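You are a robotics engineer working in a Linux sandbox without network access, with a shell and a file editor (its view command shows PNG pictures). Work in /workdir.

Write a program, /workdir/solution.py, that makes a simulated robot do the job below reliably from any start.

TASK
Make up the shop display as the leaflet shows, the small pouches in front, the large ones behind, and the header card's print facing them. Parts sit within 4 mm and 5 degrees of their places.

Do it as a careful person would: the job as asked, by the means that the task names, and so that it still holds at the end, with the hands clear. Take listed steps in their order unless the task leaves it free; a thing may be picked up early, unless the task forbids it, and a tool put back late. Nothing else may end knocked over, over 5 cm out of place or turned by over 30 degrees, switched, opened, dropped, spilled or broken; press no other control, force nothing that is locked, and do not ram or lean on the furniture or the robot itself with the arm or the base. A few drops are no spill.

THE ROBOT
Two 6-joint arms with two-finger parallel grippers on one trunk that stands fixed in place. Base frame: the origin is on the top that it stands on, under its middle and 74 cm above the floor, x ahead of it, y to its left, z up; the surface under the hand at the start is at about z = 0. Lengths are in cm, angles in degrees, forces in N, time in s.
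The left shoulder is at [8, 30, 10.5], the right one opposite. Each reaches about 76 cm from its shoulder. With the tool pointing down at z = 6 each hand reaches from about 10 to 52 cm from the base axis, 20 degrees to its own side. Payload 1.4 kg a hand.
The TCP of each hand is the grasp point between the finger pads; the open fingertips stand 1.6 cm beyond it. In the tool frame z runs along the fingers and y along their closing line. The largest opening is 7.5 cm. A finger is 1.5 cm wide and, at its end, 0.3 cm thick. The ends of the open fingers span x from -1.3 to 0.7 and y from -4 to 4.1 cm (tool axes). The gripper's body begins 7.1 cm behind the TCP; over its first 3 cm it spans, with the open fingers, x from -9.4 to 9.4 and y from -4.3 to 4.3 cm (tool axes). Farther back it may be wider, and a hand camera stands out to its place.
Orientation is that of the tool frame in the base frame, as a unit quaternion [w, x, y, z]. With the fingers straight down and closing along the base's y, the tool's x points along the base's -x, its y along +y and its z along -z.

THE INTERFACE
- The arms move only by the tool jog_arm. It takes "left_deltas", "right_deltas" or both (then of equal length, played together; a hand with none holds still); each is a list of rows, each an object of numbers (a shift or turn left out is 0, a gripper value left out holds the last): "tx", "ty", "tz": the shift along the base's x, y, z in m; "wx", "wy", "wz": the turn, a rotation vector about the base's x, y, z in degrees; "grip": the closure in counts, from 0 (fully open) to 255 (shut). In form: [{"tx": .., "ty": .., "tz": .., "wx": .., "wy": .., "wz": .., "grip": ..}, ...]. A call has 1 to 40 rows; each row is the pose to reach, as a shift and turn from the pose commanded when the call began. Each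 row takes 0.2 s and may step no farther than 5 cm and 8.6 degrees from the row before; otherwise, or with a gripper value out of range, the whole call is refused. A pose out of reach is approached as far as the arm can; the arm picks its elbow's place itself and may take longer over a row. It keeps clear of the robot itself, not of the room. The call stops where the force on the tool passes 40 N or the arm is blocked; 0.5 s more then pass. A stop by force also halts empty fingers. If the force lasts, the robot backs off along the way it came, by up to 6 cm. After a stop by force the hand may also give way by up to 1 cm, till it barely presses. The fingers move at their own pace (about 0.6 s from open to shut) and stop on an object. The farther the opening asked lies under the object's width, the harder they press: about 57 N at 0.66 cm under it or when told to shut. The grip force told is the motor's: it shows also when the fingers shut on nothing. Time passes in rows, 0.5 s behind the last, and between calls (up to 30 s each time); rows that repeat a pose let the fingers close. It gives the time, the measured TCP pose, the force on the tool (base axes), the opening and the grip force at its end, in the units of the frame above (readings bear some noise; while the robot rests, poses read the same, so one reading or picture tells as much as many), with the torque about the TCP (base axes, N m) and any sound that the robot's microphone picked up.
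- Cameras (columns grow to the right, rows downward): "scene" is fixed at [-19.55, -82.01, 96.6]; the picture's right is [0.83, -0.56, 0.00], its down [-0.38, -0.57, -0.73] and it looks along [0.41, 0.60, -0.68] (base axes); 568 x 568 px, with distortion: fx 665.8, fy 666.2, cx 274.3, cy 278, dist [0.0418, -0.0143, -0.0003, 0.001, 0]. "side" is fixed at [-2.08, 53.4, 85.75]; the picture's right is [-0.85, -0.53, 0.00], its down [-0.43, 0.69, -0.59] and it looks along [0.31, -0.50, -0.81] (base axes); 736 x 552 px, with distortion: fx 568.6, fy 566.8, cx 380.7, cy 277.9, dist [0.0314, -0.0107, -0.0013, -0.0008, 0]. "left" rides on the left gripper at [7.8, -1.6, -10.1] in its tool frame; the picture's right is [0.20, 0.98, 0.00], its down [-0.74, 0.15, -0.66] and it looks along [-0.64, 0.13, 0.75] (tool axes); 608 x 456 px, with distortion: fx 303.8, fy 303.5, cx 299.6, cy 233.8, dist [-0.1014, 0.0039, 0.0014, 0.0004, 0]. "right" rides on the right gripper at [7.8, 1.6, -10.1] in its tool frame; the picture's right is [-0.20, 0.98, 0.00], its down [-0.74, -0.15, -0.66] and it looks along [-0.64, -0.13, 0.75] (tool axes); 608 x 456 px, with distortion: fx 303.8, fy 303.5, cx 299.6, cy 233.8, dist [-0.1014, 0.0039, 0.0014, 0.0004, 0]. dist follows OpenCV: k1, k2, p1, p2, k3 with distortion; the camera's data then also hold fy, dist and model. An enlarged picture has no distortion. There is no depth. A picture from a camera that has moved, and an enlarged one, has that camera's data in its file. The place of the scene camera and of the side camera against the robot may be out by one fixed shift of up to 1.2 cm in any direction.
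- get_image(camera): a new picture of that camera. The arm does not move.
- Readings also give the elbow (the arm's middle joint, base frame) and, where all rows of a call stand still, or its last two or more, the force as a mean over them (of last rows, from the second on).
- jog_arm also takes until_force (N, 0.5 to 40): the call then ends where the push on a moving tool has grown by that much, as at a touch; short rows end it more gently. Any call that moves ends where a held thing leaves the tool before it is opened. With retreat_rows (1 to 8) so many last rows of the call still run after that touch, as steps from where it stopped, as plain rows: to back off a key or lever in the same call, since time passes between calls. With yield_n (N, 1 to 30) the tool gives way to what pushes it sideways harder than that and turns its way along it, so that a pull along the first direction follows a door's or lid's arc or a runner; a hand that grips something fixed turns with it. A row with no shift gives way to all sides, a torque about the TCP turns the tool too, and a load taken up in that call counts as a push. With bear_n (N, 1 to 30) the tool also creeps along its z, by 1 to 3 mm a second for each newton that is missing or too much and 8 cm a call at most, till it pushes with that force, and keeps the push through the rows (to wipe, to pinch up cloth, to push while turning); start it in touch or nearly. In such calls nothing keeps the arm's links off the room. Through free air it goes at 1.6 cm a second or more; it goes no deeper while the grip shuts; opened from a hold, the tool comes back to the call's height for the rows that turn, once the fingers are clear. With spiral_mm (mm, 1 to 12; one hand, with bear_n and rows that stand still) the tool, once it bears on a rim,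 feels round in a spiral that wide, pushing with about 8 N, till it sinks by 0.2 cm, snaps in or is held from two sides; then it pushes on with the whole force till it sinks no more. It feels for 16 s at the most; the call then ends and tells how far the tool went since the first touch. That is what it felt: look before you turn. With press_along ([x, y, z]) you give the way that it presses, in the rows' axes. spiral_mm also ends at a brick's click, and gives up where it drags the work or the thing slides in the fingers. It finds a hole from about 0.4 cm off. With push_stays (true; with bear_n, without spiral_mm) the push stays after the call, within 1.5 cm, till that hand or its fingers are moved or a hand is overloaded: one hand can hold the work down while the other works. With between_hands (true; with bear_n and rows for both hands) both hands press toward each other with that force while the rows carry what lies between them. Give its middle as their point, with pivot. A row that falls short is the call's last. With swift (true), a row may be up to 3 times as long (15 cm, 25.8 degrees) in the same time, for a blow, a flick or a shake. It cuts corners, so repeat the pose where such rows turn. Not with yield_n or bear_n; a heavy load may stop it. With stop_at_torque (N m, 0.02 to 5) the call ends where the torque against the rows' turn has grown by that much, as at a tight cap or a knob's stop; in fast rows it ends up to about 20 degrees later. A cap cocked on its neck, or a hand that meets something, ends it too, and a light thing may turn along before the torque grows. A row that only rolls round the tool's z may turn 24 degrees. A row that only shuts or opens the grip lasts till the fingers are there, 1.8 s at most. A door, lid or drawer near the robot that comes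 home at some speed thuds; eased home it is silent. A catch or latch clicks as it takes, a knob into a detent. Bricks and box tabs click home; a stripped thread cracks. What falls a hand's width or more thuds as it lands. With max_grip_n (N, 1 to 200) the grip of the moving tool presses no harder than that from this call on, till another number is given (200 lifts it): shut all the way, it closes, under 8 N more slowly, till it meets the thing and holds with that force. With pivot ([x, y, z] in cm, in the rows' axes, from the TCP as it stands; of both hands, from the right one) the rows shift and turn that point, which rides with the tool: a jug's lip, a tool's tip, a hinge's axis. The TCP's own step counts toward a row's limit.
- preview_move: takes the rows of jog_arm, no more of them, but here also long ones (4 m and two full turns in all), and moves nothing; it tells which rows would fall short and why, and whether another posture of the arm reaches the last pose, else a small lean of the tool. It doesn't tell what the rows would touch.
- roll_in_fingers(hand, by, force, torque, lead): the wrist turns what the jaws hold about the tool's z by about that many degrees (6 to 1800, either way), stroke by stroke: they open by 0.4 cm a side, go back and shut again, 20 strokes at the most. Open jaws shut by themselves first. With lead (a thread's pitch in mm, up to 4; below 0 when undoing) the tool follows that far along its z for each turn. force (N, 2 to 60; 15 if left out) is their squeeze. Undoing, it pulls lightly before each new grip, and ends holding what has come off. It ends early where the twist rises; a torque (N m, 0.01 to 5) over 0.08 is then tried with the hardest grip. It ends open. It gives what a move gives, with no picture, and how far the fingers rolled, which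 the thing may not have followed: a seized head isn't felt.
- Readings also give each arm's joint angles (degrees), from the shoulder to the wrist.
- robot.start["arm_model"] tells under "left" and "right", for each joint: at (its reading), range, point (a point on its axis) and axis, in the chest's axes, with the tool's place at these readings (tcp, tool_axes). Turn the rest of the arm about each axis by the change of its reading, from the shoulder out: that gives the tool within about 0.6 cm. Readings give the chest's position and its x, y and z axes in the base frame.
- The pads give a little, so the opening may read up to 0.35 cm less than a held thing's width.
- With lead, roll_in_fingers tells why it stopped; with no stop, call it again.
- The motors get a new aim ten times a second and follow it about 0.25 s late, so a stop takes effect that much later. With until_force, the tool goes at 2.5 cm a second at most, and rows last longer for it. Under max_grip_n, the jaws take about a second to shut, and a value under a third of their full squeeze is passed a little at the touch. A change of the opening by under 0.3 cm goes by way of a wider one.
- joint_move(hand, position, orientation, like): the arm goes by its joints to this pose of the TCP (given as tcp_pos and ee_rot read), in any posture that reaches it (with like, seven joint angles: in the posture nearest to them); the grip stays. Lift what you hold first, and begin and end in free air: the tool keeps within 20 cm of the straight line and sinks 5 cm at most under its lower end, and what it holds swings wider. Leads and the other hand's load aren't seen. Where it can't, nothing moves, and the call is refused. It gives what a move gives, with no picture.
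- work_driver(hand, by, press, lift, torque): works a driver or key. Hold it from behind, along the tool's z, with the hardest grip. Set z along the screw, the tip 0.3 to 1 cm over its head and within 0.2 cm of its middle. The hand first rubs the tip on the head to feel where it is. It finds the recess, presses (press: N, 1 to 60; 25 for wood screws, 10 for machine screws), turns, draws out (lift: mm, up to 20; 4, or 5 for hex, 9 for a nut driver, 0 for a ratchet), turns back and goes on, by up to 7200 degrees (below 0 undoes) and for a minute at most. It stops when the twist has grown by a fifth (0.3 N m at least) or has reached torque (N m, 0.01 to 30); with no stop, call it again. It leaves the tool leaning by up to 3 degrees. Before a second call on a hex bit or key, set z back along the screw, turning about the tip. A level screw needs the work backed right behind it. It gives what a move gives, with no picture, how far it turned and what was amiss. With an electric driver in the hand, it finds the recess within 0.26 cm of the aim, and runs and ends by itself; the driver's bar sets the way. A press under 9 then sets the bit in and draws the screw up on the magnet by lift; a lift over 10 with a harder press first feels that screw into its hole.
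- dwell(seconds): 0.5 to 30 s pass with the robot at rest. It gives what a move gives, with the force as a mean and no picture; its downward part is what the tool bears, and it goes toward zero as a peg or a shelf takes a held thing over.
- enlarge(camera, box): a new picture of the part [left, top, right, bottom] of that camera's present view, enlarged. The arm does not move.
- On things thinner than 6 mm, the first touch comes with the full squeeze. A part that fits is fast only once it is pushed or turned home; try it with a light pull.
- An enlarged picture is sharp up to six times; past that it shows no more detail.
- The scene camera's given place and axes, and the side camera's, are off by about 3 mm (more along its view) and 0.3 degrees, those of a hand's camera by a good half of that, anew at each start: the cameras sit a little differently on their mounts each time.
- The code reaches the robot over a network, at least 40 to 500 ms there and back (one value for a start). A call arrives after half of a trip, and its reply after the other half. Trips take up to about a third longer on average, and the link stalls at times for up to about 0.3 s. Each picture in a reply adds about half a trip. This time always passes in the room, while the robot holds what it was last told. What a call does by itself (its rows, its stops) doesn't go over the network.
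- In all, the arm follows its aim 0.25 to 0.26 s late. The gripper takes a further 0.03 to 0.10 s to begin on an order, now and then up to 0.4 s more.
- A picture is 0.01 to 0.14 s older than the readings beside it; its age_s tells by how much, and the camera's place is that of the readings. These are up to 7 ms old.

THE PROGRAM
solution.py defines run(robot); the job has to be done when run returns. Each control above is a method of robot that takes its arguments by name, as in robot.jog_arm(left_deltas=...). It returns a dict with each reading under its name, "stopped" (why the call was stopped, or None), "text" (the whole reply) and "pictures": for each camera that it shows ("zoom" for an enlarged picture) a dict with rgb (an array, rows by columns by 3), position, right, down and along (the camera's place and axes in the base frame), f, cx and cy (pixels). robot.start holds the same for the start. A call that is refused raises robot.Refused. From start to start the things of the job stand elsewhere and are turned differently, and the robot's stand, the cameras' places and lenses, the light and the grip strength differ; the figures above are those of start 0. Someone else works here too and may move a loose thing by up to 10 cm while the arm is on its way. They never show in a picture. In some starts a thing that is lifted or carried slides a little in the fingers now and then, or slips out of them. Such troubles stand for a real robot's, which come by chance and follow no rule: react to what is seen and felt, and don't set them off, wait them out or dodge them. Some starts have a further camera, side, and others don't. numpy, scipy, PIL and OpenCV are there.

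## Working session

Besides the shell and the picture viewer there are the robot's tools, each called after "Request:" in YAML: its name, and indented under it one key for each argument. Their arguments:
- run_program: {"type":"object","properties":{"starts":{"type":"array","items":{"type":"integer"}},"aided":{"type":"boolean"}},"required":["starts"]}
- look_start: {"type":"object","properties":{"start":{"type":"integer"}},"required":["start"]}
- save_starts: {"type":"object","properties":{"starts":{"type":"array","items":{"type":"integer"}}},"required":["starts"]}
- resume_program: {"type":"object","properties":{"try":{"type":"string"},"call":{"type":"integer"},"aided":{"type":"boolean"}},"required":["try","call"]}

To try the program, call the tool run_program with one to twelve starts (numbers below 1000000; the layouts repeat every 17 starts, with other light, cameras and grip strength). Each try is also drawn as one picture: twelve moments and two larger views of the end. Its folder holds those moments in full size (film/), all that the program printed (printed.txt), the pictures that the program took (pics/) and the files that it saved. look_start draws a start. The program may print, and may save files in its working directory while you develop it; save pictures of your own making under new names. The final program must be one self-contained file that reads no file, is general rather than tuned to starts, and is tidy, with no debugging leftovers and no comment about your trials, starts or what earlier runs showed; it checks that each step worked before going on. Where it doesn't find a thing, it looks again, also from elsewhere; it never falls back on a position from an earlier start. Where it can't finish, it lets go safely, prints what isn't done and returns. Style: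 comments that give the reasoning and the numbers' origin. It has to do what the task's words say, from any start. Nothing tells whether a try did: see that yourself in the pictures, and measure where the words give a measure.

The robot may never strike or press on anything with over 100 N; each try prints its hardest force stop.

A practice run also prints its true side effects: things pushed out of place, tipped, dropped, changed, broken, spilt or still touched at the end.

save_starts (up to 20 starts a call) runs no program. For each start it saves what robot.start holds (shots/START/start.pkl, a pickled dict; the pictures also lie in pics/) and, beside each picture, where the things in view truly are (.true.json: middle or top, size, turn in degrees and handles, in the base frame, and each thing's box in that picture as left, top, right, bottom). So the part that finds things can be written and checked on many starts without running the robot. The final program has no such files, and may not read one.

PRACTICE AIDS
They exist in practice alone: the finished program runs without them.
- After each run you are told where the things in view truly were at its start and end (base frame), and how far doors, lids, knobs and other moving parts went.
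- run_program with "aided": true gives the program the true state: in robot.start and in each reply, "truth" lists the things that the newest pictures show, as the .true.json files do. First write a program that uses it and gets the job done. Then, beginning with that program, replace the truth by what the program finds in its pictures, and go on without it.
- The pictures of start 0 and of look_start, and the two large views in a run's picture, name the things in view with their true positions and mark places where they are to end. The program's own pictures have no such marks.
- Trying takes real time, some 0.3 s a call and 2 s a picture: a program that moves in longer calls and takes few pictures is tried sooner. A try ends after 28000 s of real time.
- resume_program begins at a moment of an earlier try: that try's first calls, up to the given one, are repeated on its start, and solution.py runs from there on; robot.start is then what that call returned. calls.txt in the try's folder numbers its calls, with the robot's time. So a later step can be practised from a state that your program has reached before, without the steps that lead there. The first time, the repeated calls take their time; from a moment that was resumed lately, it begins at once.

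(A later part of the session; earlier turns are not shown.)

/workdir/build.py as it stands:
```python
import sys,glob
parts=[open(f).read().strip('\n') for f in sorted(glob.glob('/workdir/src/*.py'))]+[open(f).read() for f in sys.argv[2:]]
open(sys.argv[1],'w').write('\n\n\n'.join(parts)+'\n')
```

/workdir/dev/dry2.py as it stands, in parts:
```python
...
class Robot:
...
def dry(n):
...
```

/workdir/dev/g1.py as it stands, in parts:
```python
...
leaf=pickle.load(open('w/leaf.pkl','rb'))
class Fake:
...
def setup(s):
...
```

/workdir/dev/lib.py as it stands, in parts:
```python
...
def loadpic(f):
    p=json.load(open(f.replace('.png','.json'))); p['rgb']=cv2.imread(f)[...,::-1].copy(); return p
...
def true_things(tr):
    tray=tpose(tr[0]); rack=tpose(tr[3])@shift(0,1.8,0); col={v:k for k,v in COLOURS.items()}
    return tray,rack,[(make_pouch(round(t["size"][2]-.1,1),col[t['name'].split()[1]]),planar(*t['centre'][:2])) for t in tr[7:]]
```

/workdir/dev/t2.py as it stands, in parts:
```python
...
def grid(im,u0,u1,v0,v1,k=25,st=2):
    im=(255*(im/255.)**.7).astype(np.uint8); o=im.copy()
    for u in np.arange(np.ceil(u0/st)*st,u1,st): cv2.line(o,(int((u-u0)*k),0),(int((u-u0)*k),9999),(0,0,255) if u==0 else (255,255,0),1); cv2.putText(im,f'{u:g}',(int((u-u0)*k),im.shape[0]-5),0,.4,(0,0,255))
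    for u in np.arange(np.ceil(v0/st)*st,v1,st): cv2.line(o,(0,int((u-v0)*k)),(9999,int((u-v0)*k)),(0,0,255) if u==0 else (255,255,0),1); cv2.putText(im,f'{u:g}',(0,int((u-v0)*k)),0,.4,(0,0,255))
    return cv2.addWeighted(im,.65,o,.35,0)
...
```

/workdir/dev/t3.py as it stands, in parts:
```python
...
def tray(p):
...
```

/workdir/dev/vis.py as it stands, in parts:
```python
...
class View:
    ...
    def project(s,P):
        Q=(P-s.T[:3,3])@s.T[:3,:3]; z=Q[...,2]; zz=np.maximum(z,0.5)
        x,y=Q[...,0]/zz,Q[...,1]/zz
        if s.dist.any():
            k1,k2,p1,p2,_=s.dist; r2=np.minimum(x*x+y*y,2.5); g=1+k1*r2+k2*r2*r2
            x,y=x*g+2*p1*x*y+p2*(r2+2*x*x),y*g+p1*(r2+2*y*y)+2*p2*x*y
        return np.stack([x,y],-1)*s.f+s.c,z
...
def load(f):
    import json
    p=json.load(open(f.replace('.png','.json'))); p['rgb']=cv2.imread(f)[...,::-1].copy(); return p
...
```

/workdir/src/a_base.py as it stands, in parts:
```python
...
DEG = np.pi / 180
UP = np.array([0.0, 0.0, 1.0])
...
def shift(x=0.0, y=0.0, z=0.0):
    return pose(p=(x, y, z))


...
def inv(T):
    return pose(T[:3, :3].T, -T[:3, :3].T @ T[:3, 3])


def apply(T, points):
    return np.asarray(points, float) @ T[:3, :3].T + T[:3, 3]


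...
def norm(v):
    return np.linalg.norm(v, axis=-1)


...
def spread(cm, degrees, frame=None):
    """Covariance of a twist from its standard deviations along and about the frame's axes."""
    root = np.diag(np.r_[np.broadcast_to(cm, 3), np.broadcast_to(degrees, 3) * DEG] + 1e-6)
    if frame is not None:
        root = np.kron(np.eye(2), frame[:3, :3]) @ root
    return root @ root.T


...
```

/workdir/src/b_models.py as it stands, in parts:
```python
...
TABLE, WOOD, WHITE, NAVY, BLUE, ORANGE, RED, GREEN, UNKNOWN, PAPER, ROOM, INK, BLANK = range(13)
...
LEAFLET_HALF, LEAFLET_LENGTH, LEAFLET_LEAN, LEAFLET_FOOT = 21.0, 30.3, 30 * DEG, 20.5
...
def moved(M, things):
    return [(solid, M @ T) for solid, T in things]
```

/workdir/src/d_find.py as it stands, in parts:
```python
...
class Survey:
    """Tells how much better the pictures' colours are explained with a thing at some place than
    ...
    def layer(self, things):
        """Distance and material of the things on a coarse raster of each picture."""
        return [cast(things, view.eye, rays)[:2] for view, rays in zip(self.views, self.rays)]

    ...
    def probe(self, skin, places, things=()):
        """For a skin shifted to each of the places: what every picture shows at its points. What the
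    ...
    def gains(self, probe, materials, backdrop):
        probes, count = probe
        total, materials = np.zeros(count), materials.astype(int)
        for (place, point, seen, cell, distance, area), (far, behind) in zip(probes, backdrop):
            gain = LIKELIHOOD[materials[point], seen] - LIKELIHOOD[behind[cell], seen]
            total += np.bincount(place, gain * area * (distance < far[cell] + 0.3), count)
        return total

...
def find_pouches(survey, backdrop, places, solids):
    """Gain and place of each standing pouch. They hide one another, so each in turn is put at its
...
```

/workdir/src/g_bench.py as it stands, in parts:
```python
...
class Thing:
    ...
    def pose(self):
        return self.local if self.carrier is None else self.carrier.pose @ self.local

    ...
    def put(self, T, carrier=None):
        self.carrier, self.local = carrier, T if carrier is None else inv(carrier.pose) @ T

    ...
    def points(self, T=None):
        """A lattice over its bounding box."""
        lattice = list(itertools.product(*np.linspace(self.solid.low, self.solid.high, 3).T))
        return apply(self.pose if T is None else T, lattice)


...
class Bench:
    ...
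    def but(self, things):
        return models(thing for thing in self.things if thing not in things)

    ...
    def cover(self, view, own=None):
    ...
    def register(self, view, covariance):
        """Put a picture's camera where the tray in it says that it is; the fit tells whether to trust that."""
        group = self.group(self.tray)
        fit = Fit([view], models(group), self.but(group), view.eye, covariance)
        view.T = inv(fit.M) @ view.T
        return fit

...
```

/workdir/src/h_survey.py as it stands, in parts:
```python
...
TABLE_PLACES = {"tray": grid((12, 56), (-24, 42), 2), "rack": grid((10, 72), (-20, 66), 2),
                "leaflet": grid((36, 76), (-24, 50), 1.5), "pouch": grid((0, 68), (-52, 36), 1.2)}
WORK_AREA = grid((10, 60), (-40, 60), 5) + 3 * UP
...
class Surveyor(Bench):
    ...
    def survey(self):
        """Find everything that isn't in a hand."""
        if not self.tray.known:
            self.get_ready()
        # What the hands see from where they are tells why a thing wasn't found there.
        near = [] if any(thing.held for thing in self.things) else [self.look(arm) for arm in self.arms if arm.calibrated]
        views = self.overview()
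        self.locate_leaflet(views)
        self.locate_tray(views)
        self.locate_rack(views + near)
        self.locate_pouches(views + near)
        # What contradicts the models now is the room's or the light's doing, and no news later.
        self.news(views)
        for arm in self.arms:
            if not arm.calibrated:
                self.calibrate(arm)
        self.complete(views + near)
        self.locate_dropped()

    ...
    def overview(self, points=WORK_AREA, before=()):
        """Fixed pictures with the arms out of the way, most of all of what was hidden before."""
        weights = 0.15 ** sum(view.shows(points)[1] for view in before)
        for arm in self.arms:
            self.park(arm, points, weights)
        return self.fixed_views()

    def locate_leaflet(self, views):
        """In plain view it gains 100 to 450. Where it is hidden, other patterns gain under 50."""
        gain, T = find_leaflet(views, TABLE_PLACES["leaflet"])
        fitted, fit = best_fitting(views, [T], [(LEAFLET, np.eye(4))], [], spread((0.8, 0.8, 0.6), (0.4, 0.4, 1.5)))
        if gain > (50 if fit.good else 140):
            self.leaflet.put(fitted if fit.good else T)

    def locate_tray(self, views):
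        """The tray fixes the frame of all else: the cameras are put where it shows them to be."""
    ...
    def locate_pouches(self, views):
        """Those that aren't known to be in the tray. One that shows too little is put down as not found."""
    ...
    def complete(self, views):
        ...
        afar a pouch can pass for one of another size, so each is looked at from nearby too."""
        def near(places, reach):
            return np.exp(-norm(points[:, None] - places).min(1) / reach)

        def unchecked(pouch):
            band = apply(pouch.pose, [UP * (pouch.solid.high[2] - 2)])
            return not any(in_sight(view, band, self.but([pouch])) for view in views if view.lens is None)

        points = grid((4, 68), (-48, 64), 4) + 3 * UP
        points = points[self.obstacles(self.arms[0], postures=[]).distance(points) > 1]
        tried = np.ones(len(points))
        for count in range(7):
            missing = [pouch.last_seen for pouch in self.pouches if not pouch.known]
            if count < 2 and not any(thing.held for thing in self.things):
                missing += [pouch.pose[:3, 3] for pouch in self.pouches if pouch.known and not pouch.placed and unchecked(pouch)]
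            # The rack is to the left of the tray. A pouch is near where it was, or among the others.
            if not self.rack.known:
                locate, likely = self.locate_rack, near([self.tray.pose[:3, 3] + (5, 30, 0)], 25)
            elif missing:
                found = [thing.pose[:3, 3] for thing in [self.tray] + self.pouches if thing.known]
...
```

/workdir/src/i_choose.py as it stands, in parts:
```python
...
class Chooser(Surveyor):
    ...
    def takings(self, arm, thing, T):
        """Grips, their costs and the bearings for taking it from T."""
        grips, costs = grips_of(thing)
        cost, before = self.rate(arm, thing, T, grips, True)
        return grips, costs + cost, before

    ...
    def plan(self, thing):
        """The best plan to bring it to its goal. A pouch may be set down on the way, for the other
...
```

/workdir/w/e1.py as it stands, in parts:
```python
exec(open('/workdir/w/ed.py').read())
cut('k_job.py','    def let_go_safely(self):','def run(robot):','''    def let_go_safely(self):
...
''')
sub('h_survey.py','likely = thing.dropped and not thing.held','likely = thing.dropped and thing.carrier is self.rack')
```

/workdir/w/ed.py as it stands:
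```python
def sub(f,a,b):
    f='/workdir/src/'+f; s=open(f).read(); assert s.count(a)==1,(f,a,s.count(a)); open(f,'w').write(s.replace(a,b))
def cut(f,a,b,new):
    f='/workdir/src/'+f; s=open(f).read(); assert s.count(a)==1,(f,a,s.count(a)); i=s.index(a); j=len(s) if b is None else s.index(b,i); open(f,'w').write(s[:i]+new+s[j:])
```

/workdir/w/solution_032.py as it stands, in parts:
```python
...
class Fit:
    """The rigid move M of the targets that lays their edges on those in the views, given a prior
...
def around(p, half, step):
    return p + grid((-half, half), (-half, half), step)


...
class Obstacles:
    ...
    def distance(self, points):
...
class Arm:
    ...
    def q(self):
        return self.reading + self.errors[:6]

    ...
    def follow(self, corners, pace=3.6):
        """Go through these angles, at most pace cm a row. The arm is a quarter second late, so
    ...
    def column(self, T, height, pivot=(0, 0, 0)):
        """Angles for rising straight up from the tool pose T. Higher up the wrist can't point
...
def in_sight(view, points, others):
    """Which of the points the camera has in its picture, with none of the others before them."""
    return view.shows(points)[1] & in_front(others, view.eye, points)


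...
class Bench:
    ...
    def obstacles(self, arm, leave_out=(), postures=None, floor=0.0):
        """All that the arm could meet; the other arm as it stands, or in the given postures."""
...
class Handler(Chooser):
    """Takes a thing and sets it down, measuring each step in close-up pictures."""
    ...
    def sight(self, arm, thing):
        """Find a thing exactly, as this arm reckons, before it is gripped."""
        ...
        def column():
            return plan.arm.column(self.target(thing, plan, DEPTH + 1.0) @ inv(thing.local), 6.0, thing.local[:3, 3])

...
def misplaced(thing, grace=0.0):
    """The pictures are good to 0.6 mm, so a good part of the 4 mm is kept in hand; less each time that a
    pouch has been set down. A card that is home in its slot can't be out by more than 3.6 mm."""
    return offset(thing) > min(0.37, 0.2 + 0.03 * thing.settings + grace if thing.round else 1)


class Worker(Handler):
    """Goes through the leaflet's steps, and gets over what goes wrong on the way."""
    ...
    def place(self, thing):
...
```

View /workdir/w/final/c.png

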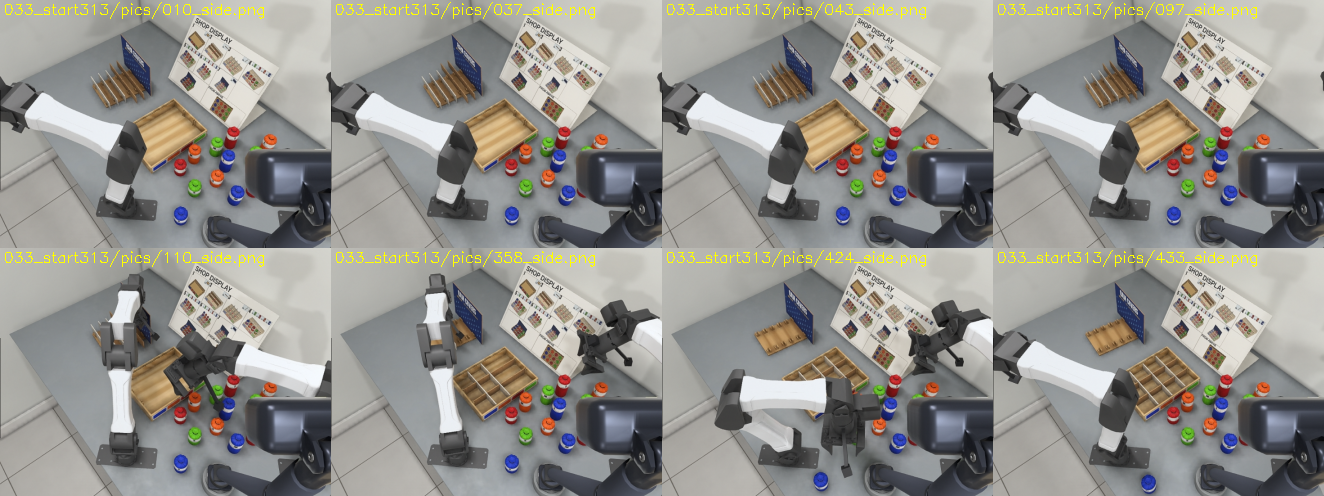

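```bash
cd /workdir && sed -n 1,32p dev/g1.py | cut -c1-220; cat > dev/reach.py <<'EOF'
exec(open('/workdir/dev/g1.py').read().split("if __name__")[0])
P=np.array([p.pose[:2,3] for n in range(17) for p in setup(n).pouches if p.known]); print('pouch range',P.min(0),P.max(0),len(P))
H=setup(7)
for t in H.pouches+H.cards+[H.rack,H.leaflet]: t.local=None
H.tray.local=shift(70,0)
for t in (H.pouches[0],):
  print('      '+''.join(f'{y:4d}' for y in range(46,-48,-4)))
  for x in range(22,-12,-2):
    row=''
    for y in range(46,-48,-4):
        t.local=shift(x,y)
        c=[H.takings(a,t,t.standing)[1].min() for a in H.arms]
        row+=f'{"LR"[np.argmin(c)]}{min(min(c),99):.0f}'.rjust(4) if np.isfinite(min(c)) else '   .'
    print(f'{x:4d}  '+row,flush=True)
EOF
timeout 550 python dev/reach.py
```

```text
exec(open('/workdir/dev/lib.py').read())
leaf=pickle.load(open('w/leaf.pkl','rb'))
class Fake:
    def __init__(s,n): s.start=pickle.load(open(f'/workdir/shots/{n}/start.pkl','rb'))
def setup(s):
    H=Handler(Fake(s)); tr=json.load(open(f'shots/{s}/pics/000_scene.true.json'))['things']; tray,rack,pouches=true_things(tr)
    H.tray.put(tray); H.rack.put(rack); H.leaflet.put(leaf[s])
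    views=[H.cover(View(H.robot.start['pictures'][c])) for c in H.lenses]
    for p,(so,T) in zip(H.pouches,pouches): p.put(T)
    sv=Survey(views); rest=H.pouches[9:]
    for p,(g,x) in zip(rest,find_pouches(sv,sv.layer(H.but(rest)),TABLE_PLACES['pouch'],[p.solid for p in rest])):
        p.put(shift(*x))
        if g<20: print('weak',p.name,g,x)
    return H
if __name__=='__main__':
  for s in map(int,sys.argv[1:]):
    H=setup(s); out=[]; t=time.time()
    for th in H.cards[3:5]+H.cards[:3]+H.pouches+H.cards[5:]:
        for k in range(3):
            try: p=H.plan(th)
            except Trouble as e: out.append('XXXX'); th.put(H.tray.pose@th.goal,H.tray); break
            tilt=np.arctan2(abs(p.grip[0,2]),-p.grip[2,2])/DEG
            out.append(f'{p.arm.hand[0].upper()}{tilt:.0f}:{p.cost:.1f}'+('>' if p.place is not None else '')+(f'({p.grip[0,3]:.0f},{p.grip[2,3]:.0f})' if th.solid is HEADER else ''))
            th.put(H.target(th,p),H.tray if p.place is None else None)
            if p.place is None: break
    print(s,' '.join(out),f'{time.time()-t:.0f}s')
weak large green pouch 1.3172723054885864 [ 50.4 -10.9   0. ]
pouch range [  3.9 -38.6] [60.9 13.2] 204
        46  42  38  34  30  26  22  18  14  10   6   2  -2  -6 -10 -14 -18 -22 -26 -30 -34 -38 -42 -46
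  22    L0  L0  L0  L0  L0  L0  L0  L0  L0  L0  R0  R0  L0  L0  R0  R0  R0  R0  R0  R0  R0  R0  R0  R0
  20    L0  L0  L0  L0  L0  L0  L0  L0  L0  L0  R0  R0  L0  L0  R0  R0  R0  R0  R0  R0  R0  R0  R0  R0
  18    L0  L0  L0  L0  L0  L0  L0  L0  L0  L0  R0  R0  L0  L0  R0  R0  R0  R0  R0  R0  R0  R0  R0  R0
  16    L0  L0  L0  L1  L3  L1  L0  L0  L0  L0  R0  L0  R0  L0  R0  R0  R0  R0  R1  R3  R1  R0  R0  R0
  14    L0  L0  L1   .   .   .  L1  L0  R0  R0  R0  L0  R0  L0  L0  L0  R0  R1   .   .   .  R1  R0  R0
  12    L0  L0  L1   .   .   .  L1  L0  R0  R0  R0  L0  R0  L0  L0  L0  R0  R1   .   .   .  R1  R0  R0
  10    L0  L0   .   .   .   .   .  L0  R0  R0  L0  L0  R0  R0  L0  L0  R0   .   .   .   .   .  R0  R0
   8    L0  L0   .   .   .   .   .  L0  R0  R0  R0  L0  R0  L0  L0  L0  R0   .   .   .   .   .  R0  R0
   6    L0  L0   .   .   .   .   .  L0  R0  R0  L1  L8  R8  R1  L0  L0  R0   .   .   .   .   .  R0  R0
   4    L0  L0   .   .   .   .   .  L0  R0  R0  L3   .   .  R3  L0  L0  R0   .   .   .   .   .  R0  R0
   2    L0  L0   .   .   .   .   .  L0  R0  R0   .   .   .   .  L0  L0  R0   .   .   .   .   .  R0  R0
   0    L0  L0  L3   .   .   .  L1  L0  R0  L0   .   .   .   .  R0  L0  R0  R1   .   .   .  R3  R0  R0
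  -2    L0  L0  L2   .   .   .  L1  L0  R0  L0   .   .   .   .  R0  L0  R0  R1   .   .   .  R2  R0  R0
  -4    L0  L0  L1 L13   .  L1  L0  L0  L0  L0  L2   .   .  R2  R0  R0  R0  R0  R1   . R13  R1  R0  R0
  -6    L0  L0  L0  L1  L8  L1  L0  L0  L0  L0  L1   .   .  R1  R0  R0  R0  R0  R1  R8  R1  R0  R0  R0
  -8    L0  L0  L0  L1  L7  L1  L0  L0  L0  L0  L0  L7  R7  R0  R0  R0  R0  R0  R1  R7  R1  R0  R0  R0
 -10    L0  L0  L0  L1  L5  L1  L0  L0  L0  L0  L0  R1  L1  R0  R0  R0  R0  R0  R1  R5  R1  R0  R0  R0
```

```bash
cd /workdir && python - <<'EOF'
exec(open('/workdir/w/ed.py').read())
sub('h_survey.py','"pouch": grid((0, 68), (-52, 36), 1.2)}','"pouch": grid((-12, 72), (-52, 36), 1.2)}')
sub('h_survey.py','''        points = grid((4, 68), (-48, 64), 4) + 3 * UP
''','''        points = grid((-8, 72), (-48, 64), 4) + 3 * UP
''')
sub('h_survey.py','''        tried = np.ones(len(points))
''','''        # Behind the arms' feet a thing is less likely: it only gets there by being moved.
        tried = np.where(points[:, 0] > 2, 1.0, 0.3)
''')
EOF
python build.py w/cand.py; head -12 dev/lib.py | cut -c1-200
cat > dev/behind.py <<'EOF'
exec(open('/workdir/dev/g1.py').read().split("if __name__")[0])
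def pic(f):
    j=json.load(open(f[:-3]+'json')); j['rgb']=cv2.imread(f)[...,::-1].copy(); return j
H=setup(7); old=[p.pose[:3,3].copy() for p in H.pouches]
for c in H.cards[:5]: c.carrier,c.local=H.tray,c.goal
for a in H.arms: a.reading=np.array([a.side*60,-55,30,30,0,0])*DEG
for pair in ((432,433),(458,459),(588,589)):
    views=[View(pic(f'runs/033_start313/pics/{n}_{c}.png')) for n,c in zip(pair,('scene','side'))]
    for v in views: H.cover(v); H.register(v,spread(1.0,0.3))
    t=time.time(); H.locate_pouches(views)
    print(pair,'small blue',H.pouches[0].known and H.pouches[0].pose[:2,3].round(1),'others moved',[round(float(norm(p.pose[:3,3]-o)),1) if p.known else None for p,o in zip(H.pouches[1:],old[1:])],f'{time.time()-t:.0f}s')
p=H.plan(H.pouches[0]); print(p.arm.hand,p.cost,p.place is None)
EOF
timeout 500 python dev/behind.py
```

```text
import os
os.environ['OMP_NUM_THREADS']='1'; os.environ['OPENBLAS_NUM_THREADS']='1'
import glob,pickle,json,time,sys
sys.path.insert(0,'/workdir')
for f in sorted(glob.glob('/workdir/src/*.py')): exec(compile(open(f).read(),f,'exec'))
from w.mont import mont
np.set_printoptions(precision=3,suppress=True,linewidth=200)
def loadpic(f):
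    p=json.load(open(f.replace('.png','.json'))); p['rgb']=cv2.imread(f)[...,::-1].copy(); return p
def rT(r,h): return pose(Rotation.from_quat(np.roll(r[h+'_ee_rot'],-1)).as_matrix(),r[h+'_tcp_pos'])
def draw(view,targets,others=(),k=1):
    im=view.rgb[...,::-1].copy(); im[view.covered>0]=im[view.covered>0]*.7+(70,0,0)
(432, 433) small blue False others moved [0.1, 0.2, 0.1, 0.2, 0.1, 0.1, 0.1, 0.3, 0.3, 0.3, 0.3] 3s
(458, 459) small blue False others moved [0.1, 0.2, 0.1, 0.2, 0.1, 0.1, 0.1, 0.3, 0.3, 0.3, 0.3] 2s
(588, 589) small blue False others moved [0.1, 0.2, 0.1, 0.2, 0.1, 0.1, 0.1, 0.3, 0.3, 0.3, 0.3] 2sTraceback (most recent call last):
  File "/workdir/dev/behind.py", line 12, in <module>
    p=H.plan(H.pouches[0]); print(p.arm.hand,p.cost,p.place is None)
  File "/workdir/src/i_choose.py", line 142, in plan
    takings = {arm: self.takings(arm, thing, thing.standing) for arm in self.arms}
                    ~~~~~~~~~~~~^^^^^^^^^^^^^^^^^^^^^^^^^^^^
  File "/workdir/src/i_choose.py", line 127, in takings
    cost, before = self.rate(arm, thing, T, grips, True)
                   ~~~~~~~~~^^^^^^^^^^^^^^^^^^^^^^^^^^^^
  File "/workdir/src/i_choose.py", line 110, in rate
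    low, middle, high = (posed(thing, T, taking, choices, height)[:, None] @ grips for height in (0, depth / 2, depth + 1))
    ^^^^^^^^^^^^^^^^^
  File "/workdir/src/i_choose.py", line 110, in <genexpr>
    low, middle, high = (posed(thing, T, taking, choices, height)[:, None] @ grips for height in (0, depth / 2, depth + 1))
                         ~~~~~^^^^^^^^^^^^^^^^^^^^^^^^^^^^^^^^^^^
  File "/workdir/src/i_choose.py", line 57, in posed
    return shift(z=height) @ T @ turn(2, bearing[..., 0]) @ turn(0, np.clip(bearing[..., 1], -most, most))
           ~~~~~~~~~~~~~~~~^~~
ValueError: matmul: Input operand 1 does not have enough dimensions (has 0, gufunc core with signature (n?,k),(k,m?)->(n?,m?) requires 1)
```

```bash
cd /workdir && cat > dev/behind2.py <<'EOF'
exec(open('/workdir/dev/g1.py').read().split("if __name__")[0])
H=setup(7)
for c in H.cards[:5]: c.carrier,c.local=H.tray,c.goal
for a in H.arms: a.reading=np.array([a.side*60,-55,30,30,0,0])*DEG
views=[View(loadpic(f'runs/033_start313/pics/{n}_{c}.png')) for n,c in zip((432,433),('scene','side'))]
for v in views: H.cover(v); H.register(v,spread(1.0,0.3))
sv=Survey(views); p=H.pouches[0]
print(find_pouches(sv,sv.layer(H.but([p])),TABLE_PLACES['pouch'],[p.solid]))
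v=views[1]; im=v.rgb[...,::-1].copy(); im[v.covered>0]=im[v.covered>0]*.6+(0,90,90)
cl=(sv.seen[1]==BLUE)[...,None]*np.array([255,0,0])+(sv.seen[1]==NAVY)[...,None]*np.array([0,0,255])+(sv.seen[1]==UNKNOWN)[...,None]*np.array([90,90,90])
cv2.imwrite('w/final/c.png',np.hstack([im[330:,150:600],cl[330:,150:600].astype(np.uint8)]))
print(v.project(np.array([[-2.9,19.1,0],[-2.9,19.1,7]]))[0], v.eye)
local = apply(inv(H.leaflet.pose), np.array([[-2.9,19.1,0]])); print(local)
EOF
python dev/behind2.py
```

```text
[(np.float64(12.612960770726204), array([63.9, 11.9,  0. ]))]
[[345.461 530.852]
 [343.014 517.205]] [-24.723  12.175  91.392]
[[-49.186 -31.901   0.   ]]
```

View /workdir/w/final/c.png

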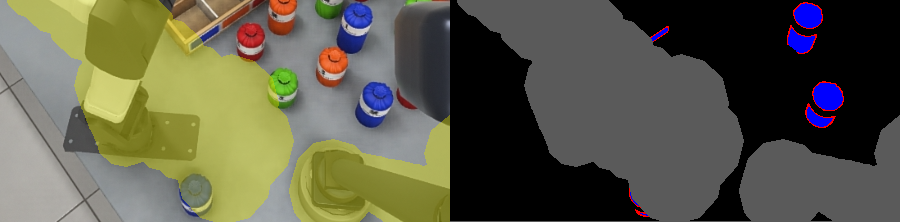

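```bash
cd /workdir && sed -i 's/a.side\*60,-55,30,30,0,0/a.side*74,-15,0,30,0,0/' dev/behind.py dev/behind2.py && python dev/behind2.py | head -1 && timeout 500 python dev/behind.py 2>&1 | tail -5
```

```text
[(np.float64(57.30500624142587), array([-2.7, 18.8,  0. ]))]
(432, 433) small blue [-2.7 18.8] others moved [0.1, 0.2, 0.1, 0.2, 0.1, 0.1, 0.1, 0.3, 0.3, 0.3, 0.3] 3s
(458, 459) small blue [-2.7 18.8] others moved [0.1, 0.2, 0.1, 0.2, 0.1, 0.1, 0.1, 0.3, 0.3, 0.3, 0.3] 3s
(588, 589) small blue [-2.7 18.8] others moved [0.1, 0.2, 0.1, 0.2, 0.1, 0.1, 0.1, 0.3, 0.3, 0.3, 0.3] 3s
left 2.375304180908582 True
```

View /workdir/w/final/c.png

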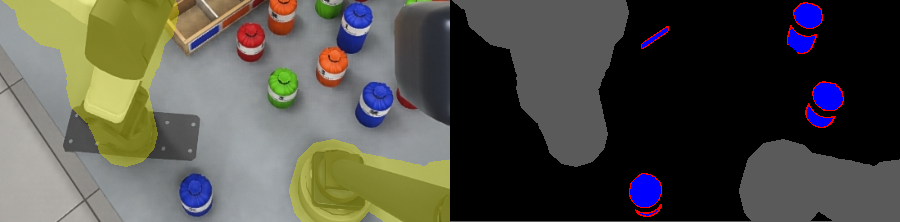

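```bash
cd /workdir && python - <<'EOF'
exec(open('/workdir/w/ed.py').read())
sub('h_survey.py','''        views = self.overview()
        self.locate_leaflet(views)
        self.locate_tray(views)
''','''        # A pouch that has been moved is within 10 cm of where it was, so the arms mustn't hide that.
        lost = [pouch.last_seen for pouch in self.pouches if not pouch.known and np.isfinite(pouch.last_seen).all()]
        views = self.overview(np.vstack([WORK_AREA] + [around(place + 3 * UP, 10, 2) for place in lost]))
        self.locate_leaflet(views)
        self.locate_tray(views)
''')
EOF
python build.py w/cand.py
cat > dev/dry4.py <<'EOF'
# a random pouch is moved 6-10 cm; found only if really in sight.  python dev/dry4.py seed0 seed1 [scene]
exec(open('/workdir/dev/dry2.py').read().split("def dry(n)")[0])
import io,contextlib
setups={}
def trial(seed,scene):
    r=np.random.default_rng(seed); n=7 if seed%4==0 else 10 if seed%8==1 else int(r.integers(17))
    if n not in setups:
        with contextlib.redirect_stdout(io.StringIO()): setups[n]=[t.local for t in setup(n).things]
    R=Robot(n); W=Worker(R)
    if scene: W.lenses.pop('side')
    for a,l in zip(W.things,setups[n]): a.local=l.copy()
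    k=int(r.integers(12)) if seed%2 else int(r.integers(4)); th=W.pouches[k]
    for t in W.order[:5+k]: t.carrier,t.local=W.tray,t.goal
    for _ in range(500):
        a=r.uniform(0,2*np.pi); new=th.pose[:3,3]+r.uniform(6,10)*np.array([np.cos(a),np.sin(a),0])
        feet=all(abs(new[0]-6)>6.5 or abs(new[1]-y)>12.5 for y in(30,-30)) and norm(new)>8.5
        if feet and W.obstacles(W.arms[0],[th],postures=[]).distance(np.array([new+4*UP,new+8*UP])).min()>3.2: break
    else: return
    truth={p:p.pose.copy() for p in W.pouches}; truth[th]=shift(*new)
    for a in W.arms: a.calibrated=True; a.sightings=[0]
    def locate(views):
        loose=[p for p in W.pouches if p.carrier is None]
        for p in loose:
            h=p.solid.high[2]; others=W.but(loose)+[(q.solid,truth[q]) for q in loose if q is not p]
            pts=apply(truth[p],[(x,y,z) for x,y in((1.4,0),(-1.4,0),(0,1.4),(0,-1.4)) for z in np.linspace(1,h-.5,4)])
            seen=sum(in_sight(v,pts,others).mean() for v in views)
            p.last_seen=p.pose[:3,3] if p.known else p.last_seen
            p.local=truth[p].copy() if seen>0.6 else None
    W.locate_leaflet=W.locate_rack=W.locate_tray=lambda v:0; W.news=lambda v:0; W.locate_pouches=locate; W.follow_up=lambda *a:True
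    def close_on(arm,thing,tool): R.width=4.2; Handler.close_on(W,arm,thing,tool)
    def let_go(thing,carrier): Handler.let_go(W,thing,carrier); truth[thing]=thing.pose.copy()
    W.close_on,W.let_go=close_on,let_go
    real=Fit.__init__; Fit.__init__=fit_init; out=io.StringIO(); t0=time.time()
    with contextlib.redirect_stdout(out):
        try:
            for a in W.arms: a.follow(a.column(a.pose,max(26-a.pose[2,3],0)),2.0)
            W.place(th)
        except GiveUp: pass
    Fit.__init__=real; msg=out.getvalue().strip().split('\n')
    print('ok  ' if not misplaced(th) else 'FAIL',seed,'layout',n,th.name,new[:2].round(0),R.pics,'pics',f'{time.time()-t0:.0f}s',len(msg) if msg[0] else '',sorted(set(m.split(';')[0] for m in msg)) if msg[0] else '',flush=True)
if __name__=='__main__':
  for seed in range(int(sys.argv[1]),int(sys.argv[2])): trial(seed,len(sys.argv)>3)
EOF
(timeout 560 python dev/dry4.py 0 200 > w/d4a.txt 2>&1 &) ; timeout 560 python dev/dry4.py 200 400 scene > w/d4b.txt 2>&1; sleep 2; for f in w/d4a.txt w/d4b.txt; do echo $f $(grep -c ^ok $f) ok; grep -v "^ok.*s  $" $f | cut -c1-220 | head -25; done
```

```text
w/d4a.txt 185 ok
FAIL 111 layout 8 small orange pouch [ 36. -22.] 18 pics 8s 8 ['no hand can bring the small orange pouch to its place']
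w/d4b.txt 200 ok
```

```bash
cd /workdir && cat > dev/fp.py <<'EOF'
exec(open('/workdir/dev/g1.py').read().split("if __name__")[0])
P=TABLE_PLACES['pouch']; strip=P[(P[:,0]<-1.5)|(P[:,0]>68.5)]
starts=sorted(int(d) for d in os.listdir('shots'))[int(sys.argv[1])::2]; top=[]
for s in starts:
    H=Handler(Fake(s)); tr=json.load(open(f'shots/{s}/pics/000_scene.true.json'))['things']
    try: tray,rack,pouches=true_things(tr)
    except Exception: continue
    H.tray.put(tray); H.rack.put(rack); H.leaflet.put(leaf[s%17])
    for p,(so,T) in zip(H.pouches,pouches): p.put(T)
    local=apply(inv(H.leaflet.pose),strip); places=strip[(local[:,0]<0)|(np.abs(local[:,1])>LEAFLET_HALF)]
    views=[H.cover(View(H.robot.start['pictures'][c])) for c in H.lenses]
    for vs in (views,views[:1]):
        sv=Survey(vs); back=sv.layer(H.but(()))
        for p in H.pouches[:4]+H.pouches[8:]:
            skin=p.solid.skin(1.3); g=sv.gains(sv.probe(skin,places),skin[:,6],back); top.append((round(float(g.max())),s,len(vs),p.name,places[g.argmax()][:2].round(0).tolist()))
top.sort(reverse=True); print(len(starts),'starts; over 35:',sum(t[0]>35 for t in top),'of',len(top)); [print(t) for t in top[:8]]
EOF
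(timeout 550 python dev/fp.py 0 > w/fp0.txt 2>&1 &); timeout 550 python dev/fp.py 1 > w/fp1.txt 2>&1; sleep 8; cat w/fp0.txt w/fp1.txt
```

```text
Traceback (most recent call last):
  File "/workdir/dev/fp.py", line 5, in <module>
    H=Handler(Fake(s)); tr=json.load(open(f'shots/{s}/pics/000_scene.true.json'))['things']
              ~~~~^^^
  File "<string>", line 4, in __init__
FileNotFoundError: [Errno 2] No such file or directory: '/workdir/shots/403/start.pkl'
Traceback (most recent call last):
  File "/workdir/dev/fp.py", line 5, in <module>
    H=Handler(Fake(s)); tr=json.load(open(f'shots/{s}/pics/000_scene.true.json'))['things']
              ~~~~^^^
  File "<string>", line 4, in __init__
FileNotFoundError: [Errno 2] No such file or directory: '/workdir/shots/400/start.pkl'
```

```bash
cd /workdir && sed -i "s|starts=sorted(int(d) for d in os.listdir('shots'))|starts=sorted(int(d) for d in os.listdir('shots') if os.path.exists(f'shots/{d}/start.pkl'))|" dev/fp.py; (timeout 550 python dev/fp.py 0 > w/fp0.txt 2>&1 &); timeout 550 python dev/fp.py 1 > w/fp1.txt 2>&1; sleep 8; cat w/fp0.txt w/fp1.txt; df -h /workdir | tail -1
```

```text
48 starts; over 35: 0 of 768
(1, 490, 2, 'small red pouch', [-11.0, -16.0])
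(1, 490, 2, 'small orange pouch', [-11.0, -16.0])
(1, 490, 2, 'small green pouch', [-11.0, -16.0])
(1, 490, 2, 'small blue pouch', [-11.0, -16.0])
(1, 490, 1, 'small red pouch', [-11.0, -16.0])
(1, 490, 1, 'small orange pouch', [-11.0, -16.0])
(1, 490, 1, 'small green pouch', [-11.0, -16.0])
(1, 490, 1, 'small blue pouch', [-11.0, -16.0])
47 starts; over 35: 0 of 752
(21, 453, 2, 'small orange pouch', [70.0, -45.0])
(21, 453, 1, 'small orange pouch', [70.0, -45.0])
(5, 1, 2, 'small green pouch', [71.0, -2.0])
(4, 417, 1, 'large red pouch', [70.0, -52.0])
(4, 417, 1, 'large orange pouch', [70.0, -52.0])
(4, 417, 1, 'large green pouch', [70.0, -52.0])
(4, 417, 1, 'large blue pouch', [70.0, -52.0])
(3, 453, 1, 'large orange pouch', [70.0, -45.0])
/dev/vda        252G   14G   68G  17% /
```

```bash
cd /workdir && cp -r src w/src_bak13 && python build.py solution.py && python -c "import solution" && diff w/solution_032.py solution.py; pgrep -u agent python
```

```text
1522c1522
<                 "leaflet": grid((36, 76), (-24, 50), 1.5), "pouch": grid((0, 68), (-52, 36), 1.2)}
---
>                 "leaflet": grid((36, 76), (-24, 50), 1.5), "pouch": grid((-12, 72), (-52, 36), 1.2)}
1551c1551,1553
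<         views = self.overview()
---
>         # A pouch that has been moved is within 10 cm of where it was, so the arms mustn't hide that.
>         lost = [pouch.last_seen for pouch in self.pouches if not pouch.known and np.isfinite(pouch.last_seen).all()]
>         views = self.overview(np.vstack([WORK_AREA] + [around(place + 3 * UP, 10, 2) for place in lost]))
1687c1689
<         points = grid((4, 68), (-48, 64), 4) + 3 * UP
---
>         points = grid((-8, 72), (-48, 64), 4) + 3 * UP
1689c1691,1692
<         tried = np.ones(len(points))
---
>         # Behind the arms' feet a thing is less likely: it only gets there by being moved.
>         tried = np.where(points[:, 0] > 2, 1.0, 0.3)
```

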